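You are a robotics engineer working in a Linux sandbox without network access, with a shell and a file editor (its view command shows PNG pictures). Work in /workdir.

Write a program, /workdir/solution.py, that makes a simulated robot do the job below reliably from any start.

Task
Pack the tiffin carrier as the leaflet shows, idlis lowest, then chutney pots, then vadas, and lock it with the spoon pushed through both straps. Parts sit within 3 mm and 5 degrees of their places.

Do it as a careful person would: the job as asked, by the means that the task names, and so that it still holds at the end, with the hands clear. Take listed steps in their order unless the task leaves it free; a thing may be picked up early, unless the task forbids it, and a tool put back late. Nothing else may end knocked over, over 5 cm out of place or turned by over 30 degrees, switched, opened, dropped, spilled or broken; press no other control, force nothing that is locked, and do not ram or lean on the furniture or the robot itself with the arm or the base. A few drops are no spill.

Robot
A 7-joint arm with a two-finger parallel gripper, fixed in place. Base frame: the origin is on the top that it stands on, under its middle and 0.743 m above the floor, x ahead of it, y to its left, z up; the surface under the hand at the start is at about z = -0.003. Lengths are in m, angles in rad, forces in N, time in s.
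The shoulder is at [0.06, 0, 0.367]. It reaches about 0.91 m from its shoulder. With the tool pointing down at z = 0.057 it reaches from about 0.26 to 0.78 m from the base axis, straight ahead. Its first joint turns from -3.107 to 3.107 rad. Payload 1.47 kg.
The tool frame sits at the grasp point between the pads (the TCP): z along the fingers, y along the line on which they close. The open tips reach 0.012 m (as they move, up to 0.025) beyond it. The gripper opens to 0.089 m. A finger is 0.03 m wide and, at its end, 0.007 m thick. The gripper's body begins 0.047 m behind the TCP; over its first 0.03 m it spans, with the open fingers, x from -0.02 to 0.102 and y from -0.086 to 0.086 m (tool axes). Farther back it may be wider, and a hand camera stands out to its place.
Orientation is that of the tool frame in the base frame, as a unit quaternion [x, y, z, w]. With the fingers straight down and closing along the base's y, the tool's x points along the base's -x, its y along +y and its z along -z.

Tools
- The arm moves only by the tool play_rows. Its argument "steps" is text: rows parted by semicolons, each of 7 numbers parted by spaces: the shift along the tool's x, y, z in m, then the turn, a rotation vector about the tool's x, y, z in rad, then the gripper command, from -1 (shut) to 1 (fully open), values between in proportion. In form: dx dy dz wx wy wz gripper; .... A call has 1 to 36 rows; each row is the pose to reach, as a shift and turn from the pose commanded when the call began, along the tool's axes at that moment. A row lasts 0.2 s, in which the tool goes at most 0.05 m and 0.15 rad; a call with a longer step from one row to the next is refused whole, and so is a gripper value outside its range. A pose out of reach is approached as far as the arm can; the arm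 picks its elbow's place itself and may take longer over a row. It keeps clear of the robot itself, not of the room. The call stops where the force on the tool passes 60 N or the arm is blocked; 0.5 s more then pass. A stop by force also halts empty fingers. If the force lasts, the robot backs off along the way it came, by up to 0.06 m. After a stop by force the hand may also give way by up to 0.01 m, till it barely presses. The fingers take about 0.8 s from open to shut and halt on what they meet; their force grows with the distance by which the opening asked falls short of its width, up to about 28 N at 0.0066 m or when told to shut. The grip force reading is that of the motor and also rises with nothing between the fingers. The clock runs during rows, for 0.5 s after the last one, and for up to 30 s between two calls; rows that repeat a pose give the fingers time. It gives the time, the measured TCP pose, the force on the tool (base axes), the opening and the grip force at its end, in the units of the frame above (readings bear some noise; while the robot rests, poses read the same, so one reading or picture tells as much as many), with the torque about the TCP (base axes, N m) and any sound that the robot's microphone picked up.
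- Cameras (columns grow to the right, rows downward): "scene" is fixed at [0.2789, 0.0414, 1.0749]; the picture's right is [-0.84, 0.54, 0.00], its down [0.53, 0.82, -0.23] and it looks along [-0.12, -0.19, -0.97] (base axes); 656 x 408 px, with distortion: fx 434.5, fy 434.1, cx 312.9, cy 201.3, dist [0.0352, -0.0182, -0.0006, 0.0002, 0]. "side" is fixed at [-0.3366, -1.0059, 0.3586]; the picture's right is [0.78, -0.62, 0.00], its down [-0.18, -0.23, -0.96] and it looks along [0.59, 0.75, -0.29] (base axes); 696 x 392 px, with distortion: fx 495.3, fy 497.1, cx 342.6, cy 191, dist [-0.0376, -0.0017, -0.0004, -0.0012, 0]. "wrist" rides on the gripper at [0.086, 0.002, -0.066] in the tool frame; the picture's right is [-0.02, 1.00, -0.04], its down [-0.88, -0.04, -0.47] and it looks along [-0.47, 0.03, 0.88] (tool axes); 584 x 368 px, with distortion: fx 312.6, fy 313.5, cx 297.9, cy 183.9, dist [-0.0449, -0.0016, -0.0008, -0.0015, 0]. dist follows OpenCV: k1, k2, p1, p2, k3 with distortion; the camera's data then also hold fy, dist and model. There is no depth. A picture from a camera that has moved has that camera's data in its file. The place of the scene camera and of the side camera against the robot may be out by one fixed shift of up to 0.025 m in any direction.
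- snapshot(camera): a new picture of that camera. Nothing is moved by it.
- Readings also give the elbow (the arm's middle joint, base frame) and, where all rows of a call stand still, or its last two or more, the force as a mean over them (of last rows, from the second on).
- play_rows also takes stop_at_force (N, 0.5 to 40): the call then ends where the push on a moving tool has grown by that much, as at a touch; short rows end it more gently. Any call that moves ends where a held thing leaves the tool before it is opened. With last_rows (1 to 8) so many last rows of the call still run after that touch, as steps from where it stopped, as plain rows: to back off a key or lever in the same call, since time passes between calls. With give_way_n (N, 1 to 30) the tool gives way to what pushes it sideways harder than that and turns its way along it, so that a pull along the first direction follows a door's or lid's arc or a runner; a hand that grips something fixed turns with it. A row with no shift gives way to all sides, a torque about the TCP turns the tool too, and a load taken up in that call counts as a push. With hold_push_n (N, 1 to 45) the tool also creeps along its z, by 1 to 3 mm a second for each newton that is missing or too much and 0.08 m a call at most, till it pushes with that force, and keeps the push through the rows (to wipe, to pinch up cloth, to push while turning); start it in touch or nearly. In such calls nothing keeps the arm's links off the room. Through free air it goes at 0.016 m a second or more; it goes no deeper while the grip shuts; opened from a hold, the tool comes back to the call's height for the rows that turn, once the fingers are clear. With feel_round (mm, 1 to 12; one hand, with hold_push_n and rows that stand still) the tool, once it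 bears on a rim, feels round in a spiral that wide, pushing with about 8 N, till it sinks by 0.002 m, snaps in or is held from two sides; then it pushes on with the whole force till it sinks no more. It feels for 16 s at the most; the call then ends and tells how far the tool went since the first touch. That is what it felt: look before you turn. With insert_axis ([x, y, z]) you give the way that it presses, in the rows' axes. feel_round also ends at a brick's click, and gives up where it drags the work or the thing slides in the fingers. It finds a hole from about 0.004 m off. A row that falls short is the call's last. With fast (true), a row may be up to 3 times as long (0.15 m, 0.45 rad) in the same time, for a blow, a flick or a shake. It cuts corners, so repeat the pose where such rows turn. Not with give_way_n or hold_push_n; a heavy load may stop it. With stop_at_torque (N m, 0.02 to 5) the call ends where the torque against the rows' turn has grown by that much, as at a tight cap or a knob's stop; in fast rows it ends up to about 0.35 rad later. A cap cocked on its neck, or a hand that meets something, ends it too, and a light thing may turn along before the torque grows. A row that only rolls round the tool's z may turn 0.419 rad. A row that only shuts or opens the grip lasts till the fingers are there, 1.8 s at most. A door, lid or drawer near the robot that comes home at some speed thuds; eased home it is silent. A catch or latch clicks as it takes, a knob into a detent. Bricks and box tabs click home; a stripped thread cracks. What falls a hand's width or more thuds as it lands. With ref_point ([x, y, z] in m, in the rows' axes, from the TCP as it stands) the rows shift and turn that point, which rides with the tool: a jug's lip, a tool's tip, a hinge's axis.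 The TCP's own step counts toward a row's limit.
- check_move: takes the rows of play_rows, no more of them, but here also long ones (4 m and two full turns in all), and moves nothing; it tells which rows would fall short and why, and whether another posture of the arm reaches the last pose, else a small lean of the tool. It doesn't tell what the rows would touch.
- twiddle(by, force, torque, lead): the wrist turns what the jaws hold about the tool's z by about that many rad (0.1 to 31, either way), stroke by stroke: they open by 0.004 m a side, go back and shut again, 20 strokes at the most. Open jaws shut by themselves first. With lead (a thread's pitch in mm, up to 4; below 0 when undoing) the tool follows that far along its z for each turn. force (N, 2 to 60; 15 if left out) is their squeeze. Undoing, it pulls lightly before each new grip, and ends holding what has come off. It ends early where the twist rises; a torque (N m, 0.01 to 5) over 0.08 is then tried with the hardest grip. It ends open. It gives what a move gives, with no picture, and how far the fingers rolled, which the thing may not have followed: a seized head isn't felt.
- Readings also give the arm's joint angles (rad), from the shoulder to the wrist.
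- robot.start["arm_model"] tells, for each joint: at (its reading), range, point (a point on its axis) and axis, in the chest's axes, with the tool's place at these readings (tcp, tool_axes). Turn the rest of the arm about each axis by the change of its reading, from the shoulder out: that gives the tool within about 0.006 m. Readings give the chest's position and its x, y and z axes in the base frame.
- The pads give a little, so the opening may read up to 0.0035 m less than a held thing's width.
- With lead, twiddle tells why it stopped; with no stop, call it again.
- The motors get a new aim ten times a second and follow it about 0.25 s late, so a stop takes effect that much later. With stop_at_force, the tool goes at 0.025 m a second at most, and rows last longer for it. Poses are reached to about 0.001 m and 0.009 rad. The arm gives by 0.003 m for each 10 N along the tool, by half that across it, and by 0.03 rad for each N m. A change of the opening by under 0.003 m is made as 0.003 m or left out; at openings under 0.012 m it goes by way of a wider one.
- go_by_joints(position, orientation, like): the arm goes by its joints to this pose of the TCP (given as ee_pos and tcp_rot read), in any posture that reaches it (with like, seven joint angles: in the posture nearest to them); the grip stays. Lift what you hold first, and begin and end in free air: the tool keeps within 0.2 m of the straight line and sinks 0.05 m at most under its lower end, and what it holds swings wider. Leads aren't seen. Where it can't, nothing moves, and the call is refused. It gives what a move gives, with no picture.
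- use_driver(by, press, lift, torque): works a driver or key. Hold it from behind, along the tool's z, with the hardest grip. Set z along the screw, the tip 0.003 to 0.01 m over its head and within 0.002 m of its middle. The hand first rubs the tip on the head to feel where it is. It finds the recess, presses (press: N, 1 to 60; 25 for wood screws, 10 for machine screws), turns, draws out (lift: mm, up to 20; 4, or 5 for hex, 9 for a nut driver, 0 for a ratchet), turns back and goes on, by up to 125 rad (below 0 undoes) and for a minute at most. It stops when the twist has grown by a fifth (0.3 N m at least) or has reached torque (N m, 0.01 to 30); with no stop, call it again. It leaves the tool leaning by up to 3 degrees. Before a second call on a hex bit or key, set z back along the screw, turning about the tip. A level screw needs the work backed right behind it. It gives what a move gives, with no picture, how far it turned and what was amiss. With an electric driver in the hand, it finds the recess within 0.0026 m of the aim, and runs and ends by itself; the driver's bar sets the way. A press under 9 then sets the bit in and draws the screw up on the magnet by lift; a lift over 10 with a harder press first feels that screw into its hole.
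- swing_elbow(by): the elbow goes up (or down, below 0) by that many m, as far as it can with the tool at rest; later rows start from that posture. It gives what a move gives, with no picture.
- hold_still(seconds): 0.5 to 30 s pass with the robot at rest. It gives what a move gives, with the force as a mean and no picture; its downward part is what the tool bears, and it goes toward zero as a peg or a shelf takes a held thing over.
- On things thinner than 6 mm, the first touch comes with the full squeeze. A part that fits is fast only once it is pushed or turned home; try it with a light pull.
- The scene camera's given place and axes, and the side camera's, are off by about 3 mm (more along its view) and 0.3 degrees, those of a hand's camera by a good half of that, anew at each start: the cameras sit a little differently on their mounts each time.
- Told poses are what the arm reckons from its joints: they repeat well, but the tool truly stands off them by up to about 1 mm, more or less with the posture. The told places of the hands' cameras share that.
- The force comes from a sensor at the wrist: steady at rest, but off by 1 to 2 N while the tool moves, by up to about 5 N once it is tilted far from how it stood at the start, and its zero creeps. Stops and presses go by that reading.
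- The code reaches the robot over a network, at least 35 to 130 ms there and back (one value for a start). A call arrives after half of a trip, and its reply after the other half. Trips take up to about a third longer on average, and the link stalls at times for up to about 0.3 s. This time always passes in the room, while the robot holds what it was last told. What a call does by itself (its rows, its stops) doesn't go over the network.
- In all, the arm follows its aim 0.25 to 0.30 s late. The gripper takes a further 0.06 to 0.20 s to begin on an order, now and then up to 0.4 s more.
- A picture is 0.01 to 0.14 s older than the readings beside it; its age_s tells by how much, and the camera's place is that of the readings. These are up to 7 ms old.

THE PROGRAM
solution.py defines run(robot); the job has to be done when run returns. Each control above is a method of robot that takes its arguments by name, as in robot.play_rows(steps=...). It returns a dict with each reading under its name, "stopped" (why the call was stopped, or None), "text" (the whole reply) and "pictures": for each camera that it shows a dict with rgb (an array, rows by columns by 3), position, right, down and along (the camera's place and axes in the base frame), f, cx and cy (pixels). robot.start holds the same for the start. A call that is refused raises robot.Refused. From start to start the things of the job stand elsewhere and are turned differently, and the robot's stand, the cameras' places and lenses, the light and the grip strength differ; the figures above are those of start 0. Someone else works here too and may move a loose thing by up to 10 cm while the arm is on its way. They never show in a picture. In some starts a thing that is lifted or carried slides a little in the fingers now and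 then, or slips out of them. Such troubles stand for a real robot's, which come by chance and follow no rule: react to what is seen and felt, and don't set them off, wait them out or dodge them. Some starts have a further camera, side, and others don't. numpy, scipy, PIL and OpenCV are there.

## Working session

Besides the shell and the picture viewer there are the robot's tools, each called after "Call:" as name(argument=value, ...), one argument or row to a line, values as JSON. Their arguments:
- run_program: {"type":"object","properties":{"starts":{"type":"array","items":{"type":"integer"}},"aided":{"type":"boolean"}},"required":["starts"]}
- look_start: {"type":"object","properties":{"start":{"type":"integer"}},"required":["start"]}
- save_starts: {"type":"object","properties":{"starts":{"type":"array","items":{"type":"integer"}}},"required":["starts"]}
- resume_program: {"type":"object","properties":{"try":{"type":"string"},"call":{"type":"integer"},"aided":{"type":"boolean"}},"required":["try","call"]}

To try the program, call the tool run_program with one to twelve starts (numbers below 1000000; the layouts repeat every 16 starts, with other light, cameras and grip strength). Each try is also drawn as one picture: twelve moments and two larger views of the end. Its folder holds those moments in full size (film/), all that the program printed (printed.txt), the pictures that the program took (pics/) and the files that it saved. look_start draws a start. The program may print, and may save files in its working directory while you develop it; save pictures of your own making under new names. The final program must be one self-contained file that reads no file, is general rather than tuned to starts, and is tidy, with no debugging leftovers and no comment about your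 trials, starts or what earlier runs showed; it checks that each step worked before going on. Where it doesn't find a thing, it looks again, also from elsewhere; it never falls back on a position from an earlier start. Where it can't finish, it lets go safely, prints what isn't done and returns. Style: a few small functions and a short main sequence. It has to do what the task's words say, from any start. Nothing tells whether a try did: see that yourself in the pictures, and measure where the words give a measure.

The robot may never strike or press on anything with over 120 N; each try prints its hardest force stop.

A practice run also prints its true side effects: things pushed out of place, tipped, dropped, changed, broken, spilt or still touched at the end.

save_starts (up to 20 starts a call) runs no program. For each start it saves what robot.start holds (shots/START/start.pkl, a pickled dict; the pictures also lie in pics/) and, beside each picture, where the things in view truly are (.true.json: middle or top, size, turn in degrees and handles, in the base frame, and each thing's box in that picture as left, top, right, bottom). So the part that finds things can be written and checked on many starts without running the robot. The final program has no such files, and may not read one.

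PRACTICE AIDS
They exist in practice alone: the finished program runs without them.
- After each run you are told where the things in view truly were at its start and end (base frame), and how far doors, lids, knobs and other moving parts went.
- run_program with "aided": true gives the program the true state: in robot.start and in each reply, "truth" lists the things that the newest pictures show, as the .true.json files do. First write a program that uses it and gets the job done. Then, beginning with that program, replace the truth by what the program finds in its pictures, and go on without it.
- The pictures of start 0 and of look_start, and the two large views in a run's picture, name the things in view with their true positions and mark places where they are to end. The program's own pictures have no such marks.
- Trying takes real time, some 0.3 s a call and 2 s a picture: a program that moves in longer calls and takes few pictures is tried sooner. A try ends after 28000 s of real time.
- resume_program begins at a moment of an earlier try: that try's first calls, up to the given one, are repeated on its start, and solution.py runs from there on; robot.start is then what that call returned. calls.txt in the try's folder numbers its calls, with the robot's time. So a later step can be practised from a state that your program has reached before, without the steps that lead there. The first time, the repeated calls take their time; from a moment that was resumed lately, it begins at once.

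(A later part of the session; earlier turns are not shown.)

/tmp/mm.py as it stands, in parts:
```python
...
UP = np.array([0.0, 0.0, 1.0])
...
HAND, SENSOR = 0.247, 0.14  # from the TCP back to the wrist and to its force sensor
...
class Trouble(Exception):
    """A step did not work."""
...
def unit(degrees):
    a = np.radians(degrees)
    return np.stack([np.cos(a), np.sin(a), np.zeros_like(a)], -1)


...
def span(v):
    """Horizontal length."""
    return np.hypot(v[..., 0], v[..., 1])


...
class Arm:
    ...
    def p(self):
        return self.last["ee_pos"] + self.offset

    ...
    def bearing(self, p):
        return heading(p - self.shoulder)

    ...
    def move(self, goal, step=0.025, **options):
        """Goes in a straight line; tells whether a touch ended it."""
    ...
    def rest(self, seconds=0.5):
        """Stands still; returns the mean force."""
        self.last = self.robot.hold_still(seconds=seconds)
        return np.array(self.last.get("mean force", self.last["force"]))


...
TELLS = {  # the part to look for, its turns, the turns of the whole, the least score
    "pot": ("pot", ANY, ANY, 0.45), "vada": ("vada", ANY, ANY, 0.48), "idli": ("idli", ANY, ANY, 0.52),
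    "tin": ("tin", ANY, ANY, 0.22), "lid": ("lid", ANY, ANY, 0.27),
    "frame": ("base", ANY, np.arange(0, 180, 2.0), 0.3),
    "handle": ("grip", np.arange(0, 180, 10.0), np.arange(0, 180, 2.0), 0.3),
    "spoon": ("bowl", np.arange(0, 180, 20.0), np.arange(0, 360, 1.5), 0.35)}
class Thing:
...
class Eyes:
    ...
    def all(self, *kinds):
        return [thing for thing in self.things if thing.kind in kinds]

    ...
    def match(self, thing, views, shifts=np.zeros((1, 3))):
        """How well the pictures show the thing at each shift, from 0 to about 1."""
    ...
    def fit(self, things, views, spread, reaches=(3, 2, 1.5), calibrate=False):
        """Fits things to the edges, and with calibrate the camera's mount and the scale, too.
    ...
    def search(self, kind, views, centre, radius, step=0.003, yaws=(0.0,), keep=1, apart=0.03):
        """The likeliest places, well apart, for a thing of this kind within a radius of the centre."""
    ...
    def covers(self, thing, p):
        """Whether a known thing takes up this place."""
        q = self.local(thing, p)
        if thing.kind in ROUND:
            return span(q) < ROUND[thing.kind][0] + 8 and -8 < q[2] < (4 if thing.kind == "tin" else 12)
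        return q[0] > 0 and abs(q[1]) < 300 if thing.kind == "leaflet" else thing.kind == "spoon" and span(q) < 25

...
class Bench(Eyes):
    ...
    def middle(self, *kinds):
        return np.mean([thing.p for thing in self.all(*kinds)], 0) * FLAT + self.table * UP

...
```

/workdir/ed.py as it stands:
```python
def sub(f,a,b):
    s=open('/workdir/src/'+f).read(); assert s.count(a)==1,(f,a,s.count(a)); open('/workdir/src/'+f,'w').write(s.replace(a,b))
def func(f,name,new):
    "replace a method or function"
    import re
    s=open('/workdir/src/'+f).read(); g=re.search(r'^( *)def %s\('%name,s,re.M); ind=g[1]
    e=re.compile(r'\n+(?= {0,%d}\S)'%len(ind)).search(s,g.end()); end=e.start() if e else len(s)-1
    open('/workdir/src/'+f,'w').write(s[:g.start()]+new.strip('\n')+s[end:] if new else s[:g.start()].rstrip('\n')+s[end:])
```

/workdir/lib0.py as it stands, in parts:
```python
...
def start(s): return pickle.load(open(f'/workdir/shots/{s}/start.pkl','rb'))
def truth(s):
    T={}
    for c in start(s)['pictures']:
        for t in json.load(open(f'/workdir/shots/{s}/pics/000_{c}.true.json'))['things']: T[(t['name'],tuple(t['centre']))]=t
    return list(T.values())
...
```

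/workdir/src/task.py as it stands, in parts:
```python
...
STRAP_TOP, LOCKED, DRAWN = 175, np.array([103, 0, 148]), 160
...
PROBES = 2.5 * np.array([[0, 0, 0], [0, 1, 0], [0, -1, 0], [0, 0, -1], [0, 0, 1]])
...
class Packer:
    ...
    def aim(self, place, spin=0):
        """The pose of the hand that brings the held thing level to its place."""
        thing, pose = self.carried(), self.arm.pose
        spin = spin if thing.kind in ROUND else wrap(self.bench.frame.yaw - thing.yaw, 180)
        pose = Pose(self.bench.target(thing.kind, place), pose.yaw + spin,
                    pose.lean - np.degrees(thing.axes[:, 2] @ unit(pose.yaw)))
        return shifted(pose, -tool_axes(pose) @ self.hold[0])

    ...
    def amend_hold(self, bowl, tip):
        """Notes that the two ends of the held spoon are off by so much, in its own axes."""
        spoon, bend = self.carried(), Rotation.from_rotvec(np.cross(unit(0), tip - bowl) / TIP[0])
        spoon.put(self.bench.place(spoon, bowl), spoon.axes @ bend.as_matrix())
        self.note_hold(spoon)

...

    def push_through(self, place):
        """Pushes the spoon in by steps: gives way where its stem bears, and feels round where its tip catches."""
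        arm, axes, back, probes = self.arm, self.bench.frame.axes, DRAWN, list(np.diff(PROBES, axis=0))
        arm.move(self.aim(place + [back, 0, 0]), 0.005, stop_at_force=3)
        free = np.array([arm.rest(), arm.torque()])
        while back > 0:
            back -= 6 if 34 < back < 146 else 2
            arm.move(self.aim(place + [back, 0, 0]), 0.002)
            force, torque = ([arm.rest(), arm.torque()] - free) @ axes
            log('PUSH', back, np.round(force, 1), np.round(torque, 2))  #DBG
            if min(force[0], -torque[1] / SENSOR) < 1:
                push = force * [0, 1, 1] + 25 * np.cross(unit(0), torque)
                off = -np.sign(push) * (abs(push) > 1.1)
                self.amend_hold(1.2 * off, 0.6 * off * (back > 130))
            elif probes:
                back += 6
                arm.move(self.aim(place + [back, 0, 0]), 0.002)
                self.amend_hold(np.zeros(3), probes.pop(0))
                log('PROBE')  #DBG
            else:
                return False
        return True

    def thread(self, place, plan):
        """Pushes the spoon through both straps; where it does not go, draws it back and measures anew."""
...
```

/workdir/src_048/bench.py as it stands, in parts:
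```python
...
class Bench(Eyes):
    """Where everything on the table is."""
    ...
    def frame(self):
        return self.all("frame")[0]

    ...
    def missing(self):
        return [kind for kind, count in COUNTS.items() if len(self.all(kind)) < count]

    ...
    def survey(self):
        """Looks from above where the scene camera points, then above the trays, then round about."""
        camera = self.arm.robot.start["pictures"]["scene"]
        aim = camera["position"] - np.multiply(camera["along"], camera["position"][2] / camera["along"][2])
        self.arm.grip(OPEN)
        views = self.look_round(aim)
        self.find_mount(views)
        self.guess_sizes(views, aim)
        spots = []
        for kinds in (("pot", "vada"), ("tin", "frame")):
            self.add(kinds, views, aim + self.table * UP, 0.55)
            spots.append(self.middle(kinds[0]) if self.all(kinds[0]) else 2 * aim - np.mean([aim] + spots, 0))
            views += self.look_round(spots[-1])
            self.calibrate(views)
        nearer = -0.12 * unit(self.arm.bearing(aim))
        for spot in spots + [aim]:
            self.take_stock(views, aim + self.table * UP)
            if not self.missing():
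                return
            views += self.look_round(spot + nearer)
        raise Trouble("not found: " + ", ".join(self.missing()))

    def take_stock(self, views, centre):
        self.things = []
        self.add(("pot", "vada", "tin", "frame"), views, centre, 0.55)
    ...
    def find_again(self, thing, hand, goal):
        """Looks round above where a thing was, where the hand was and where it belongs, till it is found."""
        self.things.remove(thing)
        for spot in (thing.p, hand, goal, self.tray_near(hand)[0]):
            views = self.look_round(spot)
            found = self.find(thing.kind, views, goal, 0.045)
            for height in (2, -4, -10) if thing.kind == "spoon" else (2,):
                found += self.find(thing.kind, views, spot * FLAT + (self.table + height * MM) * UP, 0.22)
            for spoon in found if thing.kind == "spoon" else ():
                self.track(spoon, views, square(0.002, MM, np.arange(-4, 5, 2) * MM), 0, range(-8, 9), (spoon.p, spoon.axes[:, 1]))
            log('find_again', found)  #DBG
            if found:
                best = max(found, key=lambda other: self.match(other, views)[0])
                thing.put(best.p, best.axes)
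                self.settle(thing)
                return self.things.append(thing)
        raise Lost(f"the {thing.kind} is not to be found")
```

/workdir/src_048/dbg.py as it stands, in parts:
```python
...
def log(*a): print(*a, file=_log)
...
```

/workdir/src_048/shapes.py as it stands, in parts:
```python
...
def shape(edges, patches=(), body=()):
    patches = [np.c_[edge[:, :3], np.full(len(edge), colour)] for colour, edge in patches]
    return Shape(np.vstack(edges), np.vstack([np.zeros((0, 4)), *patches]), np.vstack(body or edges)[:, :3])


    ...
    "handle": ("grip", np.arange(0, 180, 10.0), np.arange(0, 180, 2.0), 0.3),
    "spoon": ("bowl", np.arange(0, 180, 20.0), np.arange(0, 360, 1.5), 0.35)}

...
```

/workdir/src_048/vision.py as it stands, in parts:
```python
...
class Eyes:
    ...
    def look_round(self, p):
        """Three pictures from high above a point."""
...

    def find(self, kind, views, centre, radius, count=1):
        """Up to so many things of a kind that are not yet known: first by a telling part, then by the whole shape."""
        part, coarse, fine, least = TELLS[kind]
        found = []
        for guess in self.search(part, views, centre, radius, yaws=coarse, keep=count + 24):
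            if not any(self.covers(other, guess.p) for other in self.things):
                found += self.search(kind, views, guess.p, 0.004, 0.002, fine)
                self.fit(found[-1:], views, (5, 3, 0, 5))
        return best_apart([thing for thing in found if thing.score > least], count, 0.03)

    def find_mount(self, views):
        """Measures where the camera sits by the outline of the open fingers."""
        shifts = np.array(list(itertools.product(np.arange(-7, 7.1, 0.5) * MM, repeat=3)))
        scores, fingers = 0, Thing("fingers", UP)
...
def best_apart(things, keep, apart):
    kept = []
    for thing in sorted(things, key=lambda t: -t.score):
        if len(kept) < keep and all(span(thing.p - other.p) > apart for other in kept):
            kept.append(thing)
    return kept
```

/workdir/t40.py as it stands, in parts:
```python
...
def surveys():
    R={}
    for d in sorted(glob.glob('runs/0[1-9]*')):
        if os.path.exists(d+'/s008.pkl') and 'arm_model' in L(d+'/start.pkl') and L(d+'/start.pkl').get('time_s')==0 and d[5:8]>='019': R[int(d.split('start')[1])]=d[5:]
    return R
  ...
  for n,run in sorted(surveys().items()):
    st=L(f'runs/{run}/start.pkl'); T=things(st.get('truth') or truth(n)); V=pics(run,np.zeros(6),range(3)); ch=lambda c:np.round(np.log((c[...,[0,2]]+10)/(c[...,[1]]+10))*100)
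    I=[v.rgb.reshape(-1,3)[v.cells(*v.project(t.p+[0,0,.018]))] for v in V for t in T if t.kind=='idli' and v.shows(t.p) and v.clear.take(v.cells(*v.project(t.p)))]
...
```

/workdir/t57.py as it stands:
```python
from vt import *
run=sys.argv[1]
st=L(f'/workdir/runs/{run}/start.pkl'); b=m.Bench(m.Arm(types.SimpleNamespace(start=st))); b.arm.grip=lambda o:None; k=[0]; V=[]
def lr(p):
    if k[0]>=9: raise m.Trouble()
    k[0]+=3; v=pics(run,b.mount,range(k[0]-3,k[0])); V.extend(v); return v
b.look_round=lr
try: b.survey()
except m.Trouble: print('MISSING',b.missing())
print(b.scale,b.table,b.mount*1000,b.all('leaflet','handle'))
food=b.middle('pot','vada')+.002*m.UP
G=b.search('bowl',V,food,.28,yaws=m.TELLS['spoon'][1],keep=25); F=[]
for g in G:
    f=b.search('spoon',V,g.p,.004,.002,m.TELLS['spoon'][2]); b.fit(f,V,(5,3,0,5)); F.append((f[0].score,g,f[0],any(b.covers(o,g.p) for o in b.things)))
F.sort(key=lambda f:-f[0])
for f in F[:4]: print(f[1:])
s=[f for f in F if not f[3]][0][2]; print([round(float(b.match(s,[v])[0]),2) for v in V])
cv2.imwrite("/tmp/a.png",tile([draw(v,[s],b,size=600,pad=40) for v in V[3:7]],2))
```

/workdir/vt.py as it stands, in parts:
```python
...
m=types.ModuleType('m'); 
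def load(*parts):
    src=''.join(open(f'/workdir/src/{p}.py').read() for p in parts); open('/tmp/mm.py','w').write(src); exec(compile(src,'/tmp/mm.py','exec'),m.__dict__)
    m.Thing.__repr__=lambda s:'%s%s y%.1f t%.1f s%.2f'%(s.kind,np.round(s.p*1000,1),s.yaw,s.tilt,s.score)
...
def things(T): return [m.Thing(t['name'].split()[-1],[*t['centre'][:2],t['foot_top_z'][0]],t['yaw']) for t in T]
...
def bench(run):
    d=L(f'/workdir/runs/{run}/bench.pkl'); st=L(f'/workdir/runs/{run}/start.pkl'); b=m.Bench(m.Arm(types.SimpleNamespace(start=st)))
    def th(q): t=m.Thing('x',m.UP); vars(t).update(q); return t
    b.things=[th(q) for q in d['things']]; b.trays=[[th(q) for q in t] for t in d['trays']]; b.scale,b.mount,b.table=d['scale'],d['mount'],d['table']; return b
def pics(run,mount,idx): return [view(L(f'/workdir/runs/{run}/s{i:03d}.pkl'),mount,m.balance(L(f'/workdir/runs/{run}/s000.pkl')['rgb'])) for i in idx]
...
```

View /tmp/a.png

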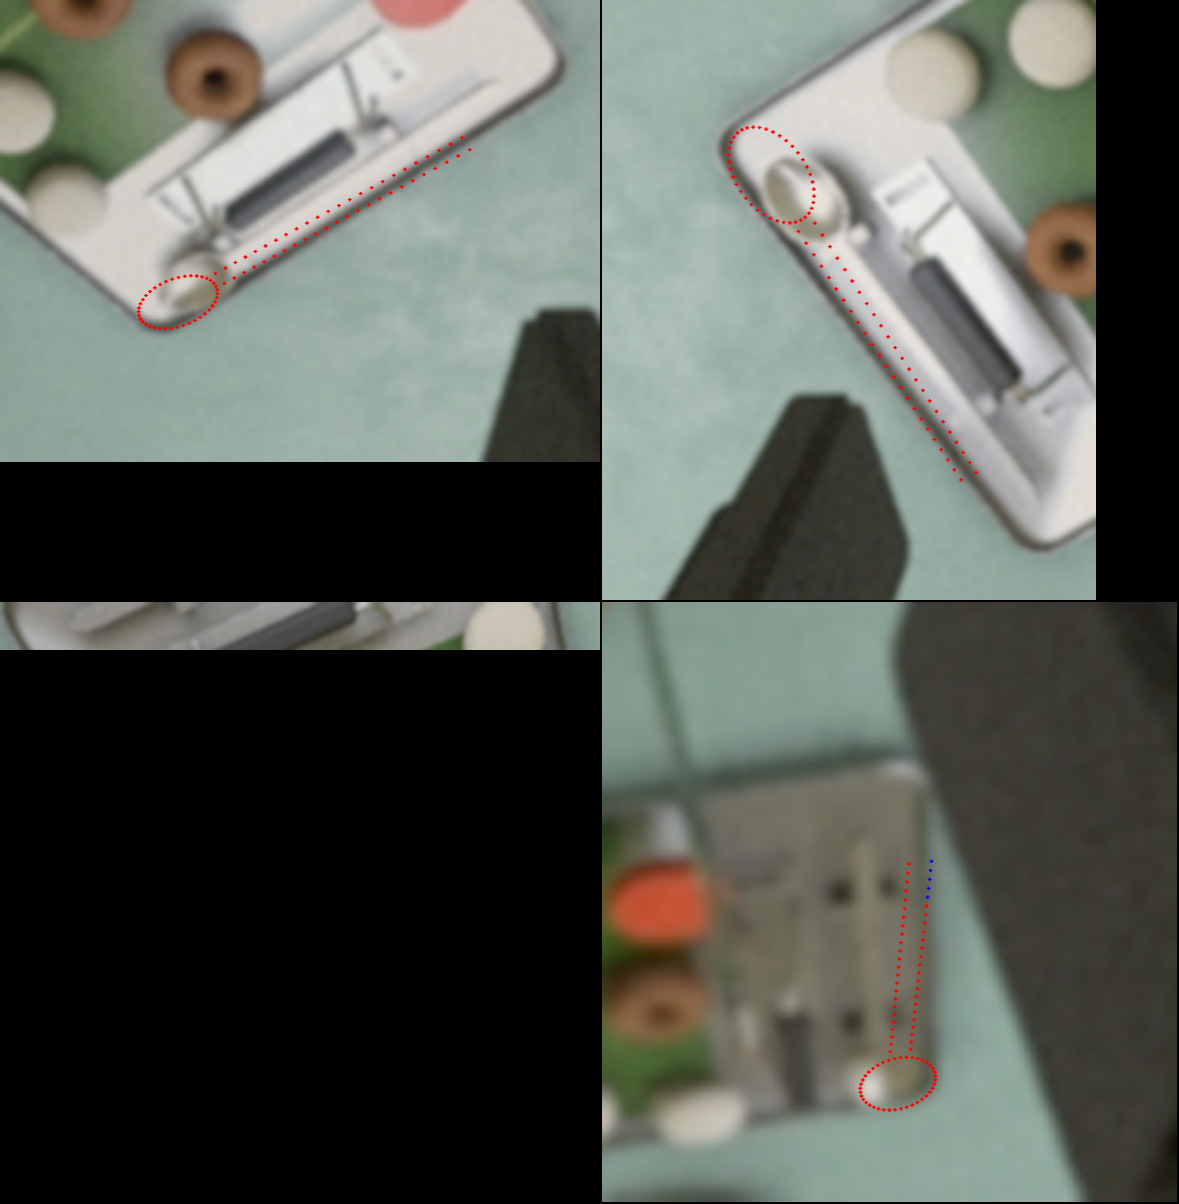

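```bash
cd /workdir && cat >> t57.py <<'E'
V=V+pics(run,b.mount,range(9,18))
for W in (V[:9],V[:12],V):
    f=b.search('spoon',W,s.p*m.FLAT+food[2]*m.UP,.03,.002,np.arange(75,100,1.0),keep=2,apart=.008)
    for t in f: b.fit([t],W,(5,3,0,5))
    print(f,b.match(m.Thing('bowl',f[0].p,f[0].yaw),W),[round(float(b.match(f[0],[v])[0]),2) for v in W])
print([round(float(g.score),2) for g in G])
E
python3 t57.py 049_start108 | tail -4; grep -h "stock spoon" runs/04[4-9]*/log.txt | sed -E 's/.* s([0-9.]+) .*/\1/' | sort -n | tr '\n' ' '
```

```text
[spoon[195.5 669.9  -3.7] y89.8 t0.0 s0.36, spoon[194.1 682.9  -5.9] y89.8 t0.0 s0.36] [0.01] [0.38, 0.37, 0.0, 0.37, 0.29, 0.0, 0.21, 0.0, 0.0]
[spoon[196.8 671.2  -1.9] y90.0 t0.0 s0.35, spoon[196.1 682.   -2.5] y90.3 t0.0 s0.35] [0.03] [0.37, 0.44, 0.0, 0.32, 0.3, 0.0, 0.15, 0.0, 0.0, 0.34, 0.27, 0.23]
[spoon[196.6 673.8  -2.5] y89.9 t0.0 s0.32, spoon[196.5 667.1  -2.1] y90.1 t0.0 s0.32] [0.03] [0.38, 0.39, 0.0, 0.35, 0.29, 0.0, 0.18, 0.0, 0.0, 0.34, 0.25, 0.19, 0.17, 0.0, 0.0, 0.25, 0.21, 0.0]
[0.4, 0.37, 0.37, 0.34, 0.34, 0.33, 0.33, 0.23, 0.19, 0.19, 0.19, 0.18, 0.18, 0.17, 0.17, 0.15, 0.15, 0.15, 0.14, 0.14, 0.14, 0.13, 0.13, 0.12, 0.12]
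0.40 0.44 0.44 0.46 0.46 0.46 0.46 0.46 0.47 0.47 0.48 0.48 0.48 0.48 0.49 0.49 0.49 0.50 0.51 0.52 0.52 0.53 0.53 0.53 0.53 0.55 0.56 0.57 0.57 
```

```bash
cd /workdir && sed -i "s/s.p\*m.FLAT+food\[2\]\*m.UP,.03,.002/np.array([.223,.660,food[2]]),.01,.001/" t57.py && echo 'cv2.imwrite("/tmp/a.png",tile([draw(V[i],f[:1],b,size=480,pad=30) for i in (0,1,3,4,9,10,11,15,16)],3))' >> t57.py && python3 t57.py 049_start108 | tail -4 | head -3; python3 - <<'E'
import pickle,glob,numpy as np
np.set_printoptions(precision=1,suppress=True)
seen=set()
for f in sorted(glob.glob('/workdir/runs/04[4-9]*/bench.pkl')):
    n=int(f.split('start')[1].split('/')[0])
    d=pickle.load(open(f,'rb')); s=[t for t in d['things'] if t['kind']=='spoon'][0]; R=d['trays'][0]
    D=sorted((-(s['p']-r['p'])@r['axes'][:,0]*1000, round(float(np.degrees(np.arccos(r['axes'][:,0]@s['axes'][:,0]))))) for r in R)
    print(n,' '.join('%.0f@%d'%x for x in D[:2]),end='; ')
E
```

```text
[spoon[216.1 661.8   2.6] y90.7 t0.0 s0.34, spoon[217.2 655.5   4.7] y90.6 t0.0 s0.37] [0.24] [0.29, 0.46, 0.0, 0.17, 0.4, 0.14, 0.21, 0.0, 0.0]
[spoon[216.3 661.9   2.8] y90.7 t0.0 s0.37, spoon[222.2 651.4  -1. ] y91.3 t0.0 s0.25] [0.25] [0.3, 0.45, 0.0, 0.17, 0.4, 0.14, 0.21, 0.0, 0.0, 0.28, 0.45, 0.4]
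[spoon[216.2 661.8   2.7] y90.7 t0.0 s0.36, spoon[216.4 650.4   3.6] y90.7 t0.0 s0.30] [0.24] [0.3, 0.45, 0.0, 0.16, 0.4, 0.14, 0.21, 0.0, 0.0, 0.27, 0.45, 0.41, 0.22, 0.0, 0.0, 0.32, 0.38, 0.0]
22 12@89 36@1; 23 28@98 48@8; 27 22@94 39@4; 30 20@3 29@87; 32 16@93 51@3; 33 20@3 35@93; 34 32@90 60@0; 36 25@90 52@0; 41 23@90 45@0; 47 22@100 44@10; 101 10@89 51@1; 103 28@98 43@8; 104 9@83 27@7; 105 24@90 45@0; 107 21@94 43@4; 109 8@84 53@6; 110 15@3 25@87; 111 21@100 46@10; 96 18@92 55@2; 97 23@3 39@93; 98 27@90 60@0; 100 28@90 58@0; 101 12@89 51@1; 102 11@89 40@1; 105 25@91 42@1; 106 18@84 45@6; 107 21@94 44@4; 111 22@100 47@10; 98 27@90 59@0; 
```

View /tmp/a.png

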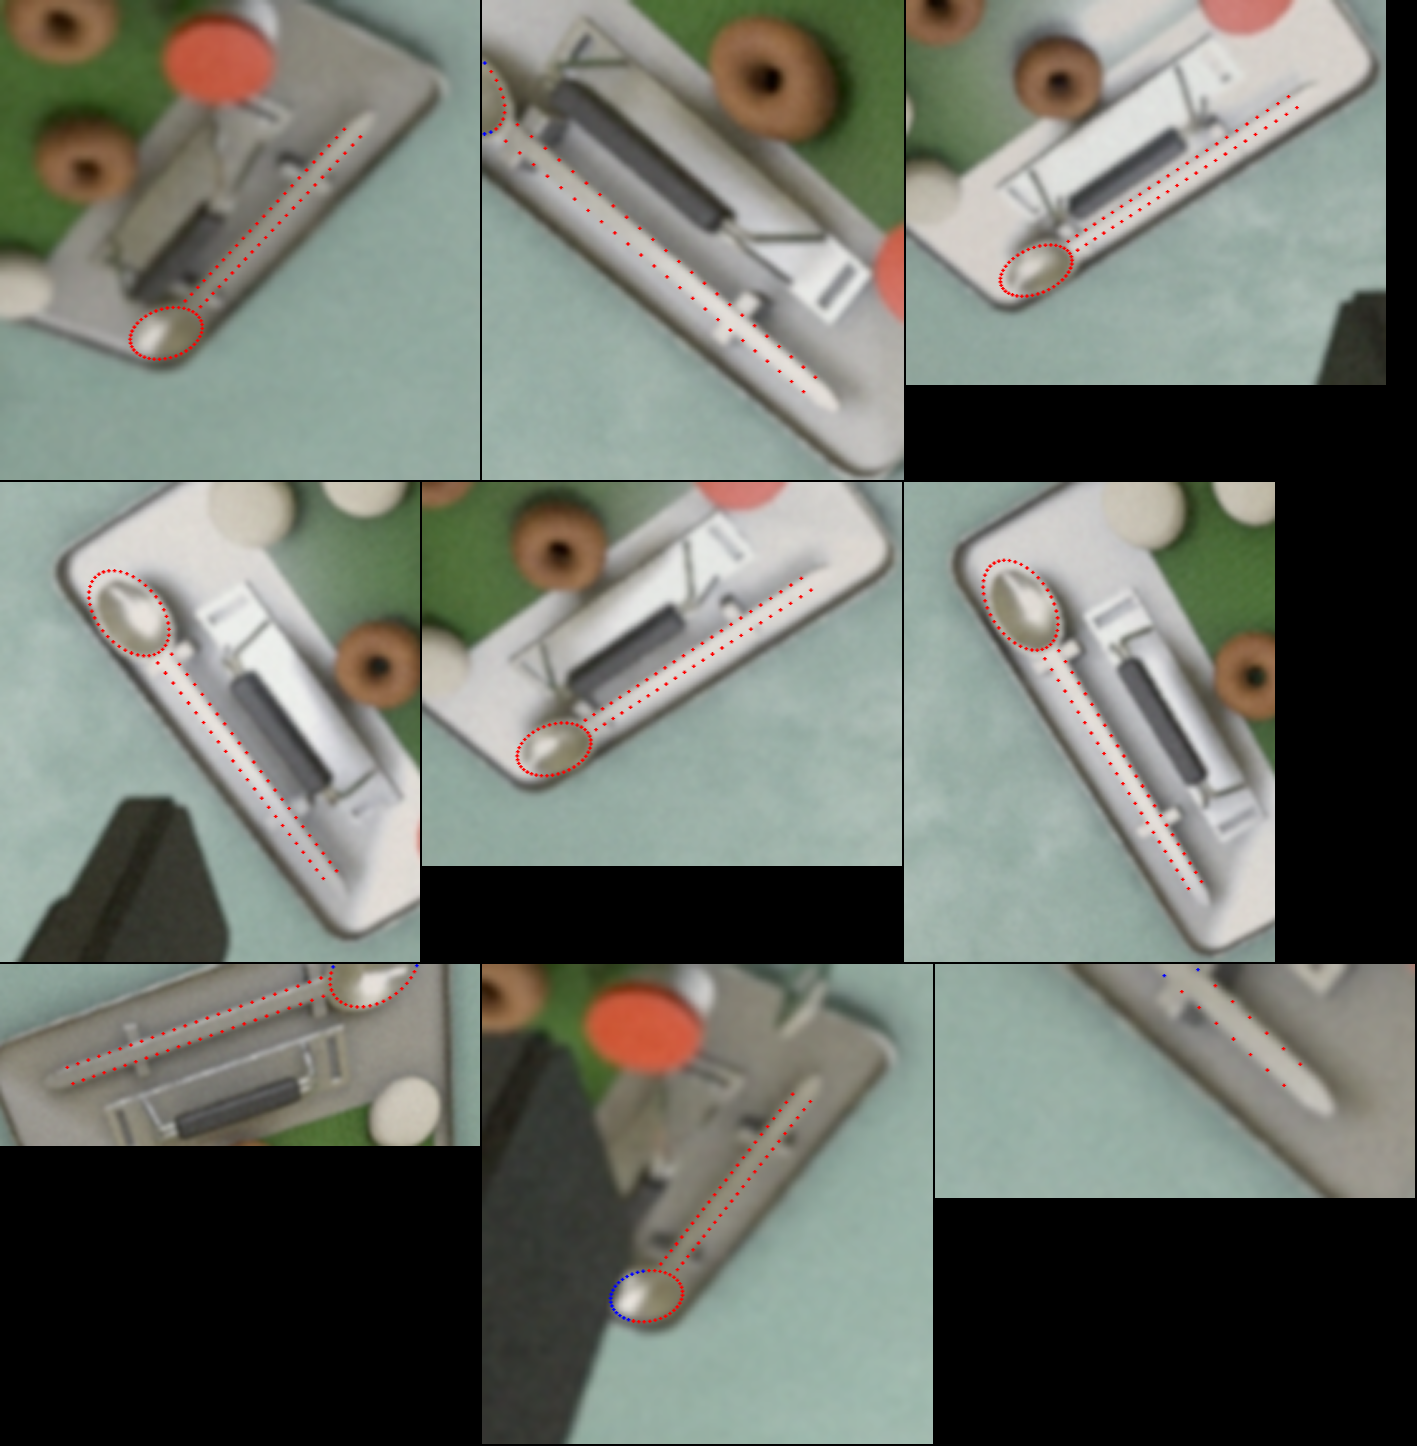

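```bash
cd /workdir && head -12 t40.py && cat > t58.py <<'E'
from t40 import *
for n,run in sorted({**surveys(),108:'049_start108'}.items())[int(sys.argv[1])::2]:
    if n==108:
        b=bench('049_start107'); b.scale,b.table,b.mount=0.00097,-.0024,np.array([-0.73,-2.84,0.56,0.55,1.29,-0.7])/1000; b.things=things(L(f'runs/{run}/start.pkl')['truth'])+[m.Thing('spoon',[.216,.662,.002],90.7)]
    else: b=bench(run)
    V=pics(run,b.mount,range(9)); S=b.all('spoon')[0]; b.things=b.all('pot','vada','tin','frame','leaflet')
    food=b.middle('pot','vada')+.002*m.UP; t0=time.time()
    G=b.search('bowl',V,food,.28,yaws=m.TELLS['spoon'][1],keep=60,apart=.012); F=[]
    for i,g in enumerate(G):
        if any(b.covers(o,g.p) for o in b.things): continue
        f=b.search('spoon',V,g.p,.004,.002,m.TELLS['spoon'][2]); b.fit(f,V,(5,3,0,5)); f=f[0]
        F.append((round(float(f.score),2),round(float(b.match(m.Thing('bowl',f.p,f.yaw),V)[0]),2),i,int(m.span(f.p-S.p)*1000)))
    T=[f for f in F if f[3]<8]; X=[f for f in F if f[3]>=8]
    print(n,'true',max(T,default=0),'false',max(X),max(X,key=lambda f:min(f[0],1.5*f[1])),'%.0fs'%(time.time()-t0),flush=True)
E
(python3 t58.py 0 > /tmp/o0 2>&1 & python3 t58.py 1 > /tmp/o1 2>&1; wait); sort -n /tmp/o0 /tmp/o1
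```

```text
from vt import *
def surveys():
    R={}
    for d in sorted(glob.glob('runs/0[1-9]*')):
        if os.path.exists(d+'/s008.pkl') and 'arm_model' in L(d+'/start.pkl') and L(d+'/start.pkl').get('time_s')==0 and d[5:8]>='019': R[int(d.split('start')[1])]=d[5:]
    return R
if __name__=='__main__':
  for n,run in sorted(surveys().items()):
    st=L(f'runs/{run}/start.pkl'); T=things(st.get('truth') or truth(n)); V=pics(run,np.zeros(6),range(3)); ch=lambda c:np.round(np.log((c[...,[0,2]]+10)/(c[...,[1]]+10))*100)
    I=[v.rgb.reshape(-1,3)[v.cells(*v.project(t.p+[0,0,.018]))] for v in V for t in T if t.kind=='idli' and v.shows(t.p) and v.clear.take(v.cells(*v.project(t.p)))]
    C=np.vstack([ch(v.rgb[::4,::4]).reshape(-1,2) for v in V]); A=np.vstack([v.rgb[::4,::4].reshape(-1,3) for v in V]); br=A.sum(1)
    print(n,'idli',np.median(ch(np.array(I)),0) if I else '-','bright',np.median(C[(br>np.percentile(br,88))&(A.max(1)<250)],0),'p25',np.percentile(C[:,0],25),'table',np.median(C[C[:,0]<np.percentile(C[:,0],40)],0))
                                 ~~~~^^^^^^^^
            ~~~~~^^^^^
    d=L(f'/workdir/runs/{run}/bench.pkl'); st=L(f'/workdir/runs/{run}/start.pkl'); b=m.Bench(m.Arm(types.SimpleNamespace(start=st)))
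    def L(f): return pickle.load(open(f,'rb'))
    else: b=bench(run)
  File "/workdir/lib0.py", line 32, in L
  File "/workdir/t58.py", line 5, in <module>
  File "/workdir/vt.py", line 29, in bench
0 true (0.5, 0.38, 6, 0) false (0.29, 0.16, 18, 208) (0.29, 0.16, 18, 208) 9s
FileNotFoundError: [Errno 2] No such file or directory: '/workdir/runs/041_start18/bench.pkl'
Traceback (most recent call last):
1 true (0.4, 0.29, 7, 0) false (0.3, 0.07, 47, 14) (0.27, 0.37, 2, 252) 10s
2 true (0.3, 0.32, 5, 2) false (0.31, 0.07, 32, 15) (0.26, 0.23, 38, 266) 11s
3 true (0.43, 0.31, 9, 0) false (0.3, 0.03, 31, 43) (0.22, 0.34, 2, 420) 10s
4 true (0.51, 0.28, 7, 0) false (0.42, 0.08, 32, 31) (0.23, 0.22, 3, 220) 11s
6 true (0.46, 0.27, 7, 0) false (0.27, 0.16, 28, 257) (0.26, 0.17, 27, 15) 12s
7 true (0.51, 0.45, 8, 0) false (0.28, 0.33, 6, 86) (0.28, 0.33, 6, 86) 9s
8 true (0.41, 0.35, 5, 0) false (0.39, 0.16, 19, 511) (0.27, 0.41, 1, 195) 9s
9 true (0.52, 0.39, 7, 1) false (0.32, 0.13, 33, 11) (0.26, 0.32, 9, 194) 8s
10 true (0.49, 0.37, 8, 0) false (0.28, 0.1, 56, 43) (0.25, 0.18, 14, 352) 10s
11 true (0.45, 0.31, 8, 1) false (0.36, 0.1, 42, 12) (0.26, 0.4, 3, 104) 8s
12 true (0.39, 0.24, 21, 0) false (0.32, 0.13, 9, 14) (0.27, 0.35, 6, 79) 10s
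13 true (0.41, 0.3, 7, 0) false (0.25, 0.45, 2, 125) (0.25, 0.45, 2, 125) 11s
14 true (0.47, 0.33, 8, 0) false (0.29, 0.0, 52, 219) (0.25, 0.34, 4, 240) 10s
15 true (0.49, 0.37, 12, 0) false (0.27, 0.06, 27, 196) (0.23, 0.3, 6, 252) 9s
16 true (0.51, 0.33, 5, 1) false (0.27, 0.04, 49, 25) (0.24, 0.16, 14, 190) 11s
17 true (0.44, 0.31, 7, 0) false (0.31, 0.09, 52, 207) (0.27, 0.36, 2, 253) 8s
19 true (0.42, 0.33, 11, 1) false (0.27, -0.01, 36, 46) (0.23, 0.34, 1, 421) 10s
22 true (0.53, 0.36, 7, 1) false (0.4, -0.02, 48, 193) (0.24, 0.17, 15, 11) 10s
24 true (0.58, 0.48, 7, 0) false (0.42, 0.01, 47, 202) (0.31, 0.18, 16, 503) 10s
26 true (0.53, 0.32, 5, 0) false (0.3, 0.12, 29, 20) (0.24, 0.2, 11, 150) 10s
28 true (0.39, 0.27, 8, 0) false (0.32, 0.17, 10, 12) (0.26, 0.33, 6, 80) 10s
31 true (0.48, 0.24, 9, 0) false (0.28, 0.17, 23, 394) (0.28, 0.17, 23, 394) 10s
33 true (0.46, 0.29, 8, 0) false (0.38, 0.08, 22, 14) (0.24, 0.26, 6, 302) 8s
36 true (0.39, 0.31, 7, 0) false (0.3, 0.11, 37, 9) (0.25, 0.27, 6, 220) 10s
41 true (0.59, 0.44, 7, 1) false (0.4, 0.01, 49, 196) (0.26, 0.28, 1, 280) 7s
53 true (0.47, 0.38, 4, 2) false (0.31, 0.23, 8, 12) (0.31, 0.23, 8, 12) 10s
97 true (0.53, 0.37, 5, 1) false (0.28, 0.32, 4, 256) (0.28, 0.32, 4, 256) 7s
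100 true (0.45, 0.28, 7, 0) false (0.32, 0.02, 50, 14) (0.27, 0.25, 6, 220) 10s
102 true (0.5, 0.35, 4, 0) false (0.44, -0.0, 48, 193) (0.23, 0.35, 1, 208) 10s
104 true (0.48, 0.33, 8, 0) false (0.34, 0.1, 40, 506) (0.29, 0.19, 26, 165) 9s
106 true (0.49, 0.27, 7, 0) false (0.33, 0.1, 43, 10) (0.28, 0.22, 13, 151) 11s
108 true (0.34, 0.25, 13, 0) false (0.28, 0.38, 3, 80) (0.28, 0.38, 3, 80) 11s
110 true (0.55, 0.38, 7, 0) false (0.28, 0.36, 2, 87) (0.28, 0.36, 2, 87) 7s
```

```bash
cd /workdir && cat > e3.py <<'E'
from ed import *
func('vision.py','find','''    def find(self, kind, views, centre, radius, count=1):
        """Up to so many things of a kind that are not yet known: first by a telling part, then by the whole shape."""
        part, coarse, fine, least = TELLS[kind]
        found, apart = [], 0.012 if kind == "spoon" else 0.03
        for guess in self.search(part, views, centre, radius, yaws=coarse, keep=count + 30, apart=apart):
            if not any(self.covers(other, guess.p) for other in self.things):
                found += self.search(kind, views, guess.p, 0.004, 0.002, fine)
        for thing in found:
            self.fit([thing], views, (5, 3, 0, 5))
            thing.score = min(thing.score, 1.5 * self.match(Thing(part, thing.p, thing.yaw), views)[0])
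        least *= min(1, 1.12 - len(views) / 75)  # chance matches fade with more views
        return best_apart([thing for thing in found if thing.score > least], count, 0.03)
''')
sub('shapes.py','np.arange(0, 360, 1.5), 0.35)}','np.arange(0, 360, 1.5), 0.33)}')
sub('bench.py','''        nearer = -0.12 * unit(self.arm.bearing(aim))
        for spot in spots + [aim]:
            self.take_stock(views, aim + self.table * UP)
            if not self.missing():
                return
            views += self.look_round(spot + nearer)
        raise Trouble("not found: " + ", ".join(self.missing()))
''','''        self.take_stock(views, aim + self.table * UP)
        for spot in spots + [aim]:
            if self.missing():
                views += self.look_round(spot - 0.12 * unit(self.arm.bearing(aim)))
                self.take_stock(views, aim + self.table * UP)
        if self.missing():
            raise Trouble("not found: " + ", ".join(self.missing()))
''')
func('task.py','push_through','''    def push_through(self, place):
        """Pushes the spoon in by steps: gives way where its stem bears, and feels round where its tip keeps catching."""
        arm, back, caught, probes = self.arm, DRAWN, np.inf, list(np.diff(PROBES, axis=0))
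        arm.move(self.aim(place + [back, 0, 0]), 0.005, stop_at_force=3)
        free = np.array([arm.rest(), arm.torque()])
        for _ in range(80):
            back -= 4
            stopped = arm.move(self.aim(place + [back, 0, 0]), 0.001, stop_at_force=1.3)
            force, torque = ([arm.rest(), arm.torque()] - free) @ self.bench.frame.axes
            log('PUSH', back, np.round(force, 1), np.round(torque, 2), 'STOP' * stopped)  #DBG
            if stopped or min(force[0], -torque[1] / SENSOR) > 1:
                again, caught, back = caught - back < 9, back, back + 8
                arm.move(self.aim(place + [back, 0, 0]), 0.002)
                if again and not probes:
                    break
                self.amend_hold(np.zeros(3), probes.pop(0) if again else np.zeros(3))
            elif back:
                push = force * [0, 1, 1] + 25 * np.cross(unit(0), torque)
                off = -np.sign(push) * (abs(push) > 1.1)
                self.amend_hold(1.2 * off, 0.6 * off * (back > 130))
            else:
                return True
        return False
''')
E
python3 e3.py; sed -i 's/if min(v\[1\],-v\[5\]\/.14)>=1:/if min(v[1],-v[5]\/.14)>=1 or "STOP" in l:/' sp; sed -i "s/sorted(surveys().items())/sorted({**surveys(),108:'049_start108'}.items())/" t41.py;  (python3 t41.py 0 > /tmp/o0 2>&1 & python3 t41.py 1 > /tmp/o1 2>&1; wait); sort -n /tmp/o0 /tmp/o1
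```

```text
Still running in the background as job /tmp/bash_jobs.1000/ed14a2e6cf3c (pid 15659).
```

```bash
cd /workdir && cat > t59.py <<'E'
import glob,re,pickle
for d in sorted(glob.glob('runs/0[2-9]*')):
    try: Ls=open(d+'/log.txt').read().split('\n')
    except: continue
    kind=None
    for i,l in enumerate(Ls):
        if l.startswith('PLAN'): kind=re.match(r'PLAN (\w+)',l)[1]; p0=re.search(r'\[(.*?)\]',l)[1].split()
        if l.startswith('TROUBLE') and 'slipped' in l:
            prev=[x for x in Ls[max(0,i-40):i] if 'left the tool' in x]
            pos=re.search(r'(play|go_b).*?\[(.*?)\]',prev[-1]).groups() if prev else None
            sn=[x.split()[-1] for x in Ls[i:i+80] if ' snap ' in x][:3]; t=[]
            for s in sn:
                try: t+=[q['tilt'] for q in pickle.load(open(f'{d}/{s}.pkl','rb'))['truth'] or [] if q['name'].endswith(kind)]
                except: pass
            print(d[5:],kind,p0[:2],pos and (pos[0],pos[1].split()),'tilt',max(t,default=None))
E
python3 t59.py; ls -d runs/0[3-4]* | wc -l
```

```text
027_start8 tin ['241.', '26.8'] ('play', ['305.3', '27.', '151.2']) tilt 54
029_start11 pot ['386.5', '-317.3'] ('play', ['392.2', '-323.9', '182.6']) tilt 0
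029_start11 handle ['206.1', '-208.'] ('play', ['206.', '-209.1', '255.9']) tilt 102
041_start16 handle ['84.6', '-492.9'] ('play', ['84.7', '-492.3', '214.8']) tilt 0
041_start19 vada ['371.8', '-196.7'] None tilt 0
041_start20 idli ['329.4', '-471.7'] None tilt 0
041_start20 idli ['329.3', '-471.2'] None tilt 0
041_start20 idli ['329.4', '-471.1'] None tilt 0
041_start20 idli ['328.9', '-471.4'] None tilt 0
041_start20 idli ['462.9', '-587.2'] None tilt 0
046_start30 idli ['433.', '-81.5'] None tilt 0
046_start30 idli ['489.2', '242.2'] None tilt 0
046_start30 idli ['489.4', '241.9'] None tilt 0
046_start30 spoon ['257.4', '64.9'] ('play', ['394.', '-6.8', '175.']) tilt None
046_start32 spoon ['76.6', '-386.4'] ('play', ['74.9', '-388.1', '262.6']) tilt None
048_start103 idli ['217.4', '-244.1'] None tilt 0
049_start102 lid ['207.4', '14.4'] ('play', ['215.3', '5.', '193.1']) tilt 0
67
```

```bash
cd /workdir && cat > e4.py <<'E'
from ed import *
sub('bench.py','''            found = self.find(thing.kind, views, goal, 0.045)
''','''            bare = thing.kind == "lid" and any(self.match(vada, views)[0] > 0.3 for vada in self.all("vada"))
            found = self.find(thing.kind, views, goal, 0.045) if span(spot - goal) < 0.12 and not bare else []
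''')
E
python3 e4.py
```

```text
(no output)
```

```bash
cat /tmp/bash_jobs.1000/ed14a2e6cf3c/stdout /tmp/bash_jobs.1000/ed14a2e6cf3c/stderr | sed -E 's/ y-?[0-9]+ \([^)]*\)//; s/ g[0-9.]+//'
```

```text
0 e1.3 p77 v74 t44 f42 l49 h53 s49 i65 L82 rim44
1 e2.3 p75 v70 t37 f39 l38 h57 s40 i76 L75 rim38
2 e1.7 p74 v65 t41 f42 l41 h57 s48 i77 L68 rim48
3 e1.3 p78 v72 t39 f42 l32 h45 s43 i65 L73 rim36
4 e1.4 p78 v63 t40 f41 l41 h54 s50 i79 L77 rim37
6 e1.7 p77 v62 t38 f42 l51 h61 s46 i62 L78 rim40
7 e1.2 p75 v70 t41 f46 l54 h53 s51 i79 L81 rim41
8 e0.8 p68 v74 t42 f49 l42 h55 s40 i79 L73 rim45
9 e2.1 p76 v73 t40 f45 l44 h61 s53 i80 L73 rim44
10 e1.3 p72 v73 t42 f47 l50 h54 s49 i68 L78 rim47
11 e1.2 p73 v69 t39 f45 l34 h54 s46 i70 L80 rim38
12 e1.8 p74 v62 t38 f37 l42 h49 s38 i62 L76 rim50
13 MISSING ['spoon']
14 e1.0 p71 v69 t35 f42 l33 h52 s47 i69 L83 rim38
15 e1.2 p75 v75 t42 f45 l44 h49 s50 i78 L78 rim42
16 e1.3 p69 v71 t37 f38 l42 h45 s52 i68 L75 rim35
17 e1.3 p73 v66 t35 f42 l35 h61 s43 i74 L80 rim42
18 e2.4 p75 v67 t38 f40 l47 h52 s47 i75 L69 rim43
19 e1.4 p74 v73 t40 f41 l36 h48 s42 i66 L76 rim37
20 e1.7 p82 v68 t44 f47 l42 h56 s49 i77 L75 rim46
22 e1.3 p74 v69 t48 f47 l47 h61 s52 i69 L77 rim45
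23 e1.9 p73 v64 t41 f43 l58 h55 s52 i79 L76 rim38
24 e1.9 p79 v76 t44 f45 l39 h57 s58 i81 L76 rim42
25 e2.3 p73 v71 t38 f44 l35 h56 s52 i80 L78 rim36
26 e1.6 p78 v75 t39 f38 l49 h59 s52 i67 L77 rim42
27 e1.5 p71 v73 t40 f45 l33 h51 s47 i74 L82 rim38
28 e1.0 p73 v73 t37 f43 l45 h51 s39 i65 L74 rim49
30 e1.0 p77 v72 t37 f45 l35 h54 s50 i71 L81 rim41
31 e1.0 p69 v70 t38 f43 l38 h44 s48 i76 L77 rim37
32 e1.2 p65 v65 t42 f43 l50 h49 s52 i64 L83 rim37
33 e1.0 p80 v61 t37 f42 l34 h59 s47 i73 L80 rim43
34 e1.6 p79 v70 t38 f44 l43 h56 s45 i78 L69 rim46
36 e2.2 p79 v67 t41 f42 l37 h59 s39 i77 L74 rim46
37 e0.7 p79 v64 t40 f45 l47 h56 s47 i78 L72 rim45
41 e1.2 p79 v71 t37 f41 l41 h60 s59 i81 L74 rim43
47 e1.1 p63 v68 t40 f48 l38 h46 s44 i74 L74 rim43
53 e1.9 p80 v74 t42 f45 l51 h52 s52 i76 L72 rim43
96 MISSING ['pot']
97 e1.8 p77 v64 t41 f45 l39 h63 s51 i80 L74 rim45
98 e1.8 p81 v68 t41 f45 l47 h64 s48 i79 L70 rim48
100 e1.5 p81 v71 t43 f46 l39 h52 s46 i80 L77 rim47
101 e2.3 p70 v67 t39 f44 l41 h55 s53 i72 L72 rim47
102 e3.0 p76 v64 t37 f41 l51 h61 s50 i67 L74 rim44
103 e1.6 p70 v61 t40 f40 l40 h47 s44 i77 L75 rim35
104 e1.4 p77 v74 t43 f48 l39 h56 s47 i82 L75 rim40
105 e1.3 p78 v74 t37 f45 l40 h59 s56 i80 L75 rim43
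106 e1.2 p71 v70 t42 f41 l53 h57 s48 i58 L75 rim40
107 e6.3 p64 v65 t36 f39 l34 h41 s47 i64 L82 rim40
108 e1.8 p70 v61 t36 f39 l48 h49 s34 i61 L75 rim43
109 e1.7 p66 v65 t38 f43 l39 h51 s46 i78 L75 rim40
110 e1.2 p70 v74 t40 f46 l41 h56 s55 i71 L83 rim43
111 e1.4 p75 v76 t38 f42 l44 h51 s53 i79 L75 rim43
```

```bash
cd /workdir && grep -n "bare" src/bench.py && python3 - <<'E'
from t40 import *
S=surveys()
for n in (13,96,107):
    print(n,S[n],[l.split()[1] for l in open(f'runs/{S[n]}/log.txt') if l.startswith('stock spoon')], sum(' snap ' in l for l in open(f'runs/{S[n]}/log.txt').read().split('stock')[0].split('\n')))
E
cat > t60.py <<'E'
from t40 import *
run=surveys()[int(sys.argv[1])]
st=L(f'/workdir/runs/{run}/start.pkl'); b=m.Bench(m.Arm(types.SimpleNamespace(start=st))); b.arm.grip=lambda o:None; k=[0]; V=[]
def lr(p):
    if k[0]>=9: raise m.Trouble()
    k[0]+=3; v=pics(run,b.mount,range(k[0]-3,k[0])); V.extend(v); return v
b.look_round=lr
try: b.survey()
except m.Trouble: print('MISSING',b.missing())
B=bench(run); print(b.scale,b.table,b.mount*1000,'|',B.scale,B.table,B.mount*1000)
s=B.all('spoon')[0]; print(s,b.match(s,V),b.all('leaflet'),[o for o in b.things if b.covers(o,s.p)],m.span(s.p-b.middle('pot','vada')))
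TT=things(st.get('truth') or truth(int(sys.argv[1])))
print([(t,round(e,1)) for t in b.all(*m.ROUND,'frame','handle') for e in [min(m.span(t.p-q.p) for q in TT if q.kind==t.kind)*1000] if e>2.5])
E
(python3 t60.py 13 > /tmp/o0 2>&1 & python3 t60.py 107 > /tmp/o1 2>&1; wait); cat /tmp/o0 /tmp/o1
```

```text
177:            bare = thing.kind == "lid" and any(self.match(vada, views)[0] > 0.3 for vada in self.all("vada"))
178:            found = self.find(thing.kind, views, goal, 0.045) if span(spot - goal) < 0.12 and not bare else []
13 041_start13 ['spoon[829.6'] 9
96 048_start96 ['spoon['] 12
107 049_start107 ['spoon['] 9
MISSING ['spoon']
0.0009804151555517584 -0.010525241280623905 [ 1.63 -0.76  2.68  1.98  0.9   0.23] | 0.0009805375945543863 -0.010533030471876991 [ 1.61 -0.68  2.68  2.21  0.99  0.08]
spoon[829.6  27.4  -6.5] y23.0 t0.0 s0.41 [0.39] [leaflet[ 538.2 -224.2  -10.5] y-54.0 t0.0 s0.76] [] 0.1949762772451963
[(vada[ 508.2 -168.4  -10.5] y-0.0 t0.0 s0.81, np.float64(2.6)), (tin[ 328.4 -205.4   -6.5] y-0.0 t0.0 s0.36, np.float64(3.4)), (tin[ 227.5 -297.    -6.5] y0.0 t0.0 s0.34, np.float64(4.1)), (lid[ 120.7 -209.8   -6.5] y-0.0 t0.0 s0.39, np.float64(4.4))]
0.0010052457286822802 -0.002921496722353237 [-1.51  0.1   3.11  0.93 -5.33 -0.44] | 0.0010052457286823318 -0.0029214967223851473 [-1.51  0.1   3.11  0.93 -5.33 -0.44]
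spoon[ 152.9 -296.6    7.4] y-87.9 t0.0 s0.47 [0.47] [leaflet[484.6  80.9  -2.9] y-3.0 t0.0 s0.82] [spoon[ 152.9 -296.6    7.4] y-87.9 t0.0 s0.47] 0.20095172299963338
[(handle[ 204.3 -214.     1.1] y88.1 t0.0 s0.41, np.float64(6.3))]
```

```bash
cd /workdir && cat > t61.py <<'E'
from t40 import *
S=surveys()
print({n:round((lambda b:(b.all('spoon')[0].p[2]-b.table)*1000)(bench(r)),1) for n,r in sorted(S.items()) if os.path.exists(f'runs/{r}/bench.pkl') and abs((lambda b:(b.all('spoon')[0].p[2]-b.table)*1000)(bench(r))-4)>.1})
for n in (107,13):
    b=bench(S[n]); V=pics(S[n],b.mount,range(9)); s=b.all('spoon')[0]; b.things=b.all('pot','vada','tin','frame','leaflet')
    for h in (2,4,7,10,13):
        f=b.search('spoon',V,s.p*m.FLAT+(b.table+h/1000)*m.UP,.008,.001,s.yaw+np.arange(-2,2.1,.5))[0]; print(n,h,f,b.match(m.Thing('bowl',f.p,f.yaw),V))
    for h in (2,4):
        G=[g for g in b.search('bowl',V,b.middle('pot','vada')+h/1000*m.UP,.28,yaws=m.TELLS['spoon'][1],keep=31,apart=.012) if m.span(g.p-s.p)<.02]
        for g in G:
            f=b.search('spoon',V,g.p,.004,.002,m.TELLS['spoon'][2]); print('  ',g,f,end=' '); b.fit(f,V,(5,3,0,5)); print(f)
E
python3 t61.py | tr -s ' '
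```

```text
{8: np.float64(0.6), 20: np.float64(7.4), 27: np.float64(9.6), 37: np.float64(7.7), 53: np.float64(7.2), 98: np.float64(7.1), 101: np.float64(7.5), 107: np.float64(10.4)}
107 2 spoon[ 149.9 -303.6 -0.9] y-86.9 t0.0 s0.40 [0.33]
107 4 spoon[ 149.9 -299.6 1.1] y-87.4 t0.0 s0.43 [0.33]
107 7 spoon[ 151.9 -298.6 4.1] y-87.4 t0.0 s0.47 [0.32]
107 10 spoon[ 152.9 -297.6 7.1] y-87.9 t0.0 s0.45 [0.24]
107 13 spoon[ 153.9 -293.6 10.1] y-87.9 t0.0 s0.47 [0.23]
 bowl[ 150. -303.9 -0.9] y80.0 t0.0 s0.29 [spoon[ 150. -303.9 -0.9] y-87.0 t0.0 s0.39] [spoon[ 150.6 -299.7 2.1] y-87.4 t0.0 s0.42]
 bowl[ 156. -282.9 -0.9] y120.0 t0.0 s0.13 [spoon[ 152. -280.9 -0.9] y-85.5 t0.0 s0.24] [spoon[ 152.9 -278.1 2.6] y-86.0 t0.0 s0.25]
 bowl[ 150. -300.9 1.1] y100.0 t0.0 s0.31 [spoon[ 152. -300.9 1.1] y-87.0 t0.0 s0.38] [spoon[ 151.4 -298.7 3.9] y-87.6 t0.0 s0.45]
 bowl[ 162. -279.9 1.1] y100.0 t0.0 s0.14 [spoon[ 158. -281.9 1.1] y-84.0 t0.0 s0.20] [spoon[ 157.1 -279.9 1.4] y-84.2 t0.0 s0.19]
13 2 spoon[831.6 27.4 -8.5] y23.0 t0.0 s0.33 [0.27]
13 4 spoon[829.6 27.4 -6.5] y23.0 t0.0 s0.38 [0.27]
13 7 spoon[829.6 28.4 -3.5] y23.0 t0.0 s0.37 [0.27]
13 10 spoon[827.6 27.4 -0.5] y23.0 t0.0 s0.29 [0.22]
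13 13 spoon[827.6 28.4 2.5] y25.0 t0.0 s0.26 [0.15]
 bowl[833.1 27.1 -8.5] y20.0 t0.0 s0.23 [spoon[833.1 27.1 -8.5] y22.5 t0.0 s0.31] [spoon[829.4 27.4 -5.1] y23.0 t0.0 s0.41]
 bowl[830.1 27.1 -6.5] y20.0 t0.0 s0.27 [spoon[832.1 27.1 -6.5] y22.5 t0.0 s0.36] [spoon[829.4 27.3 -5.1] y23.0 t0.0 s0.40]
```

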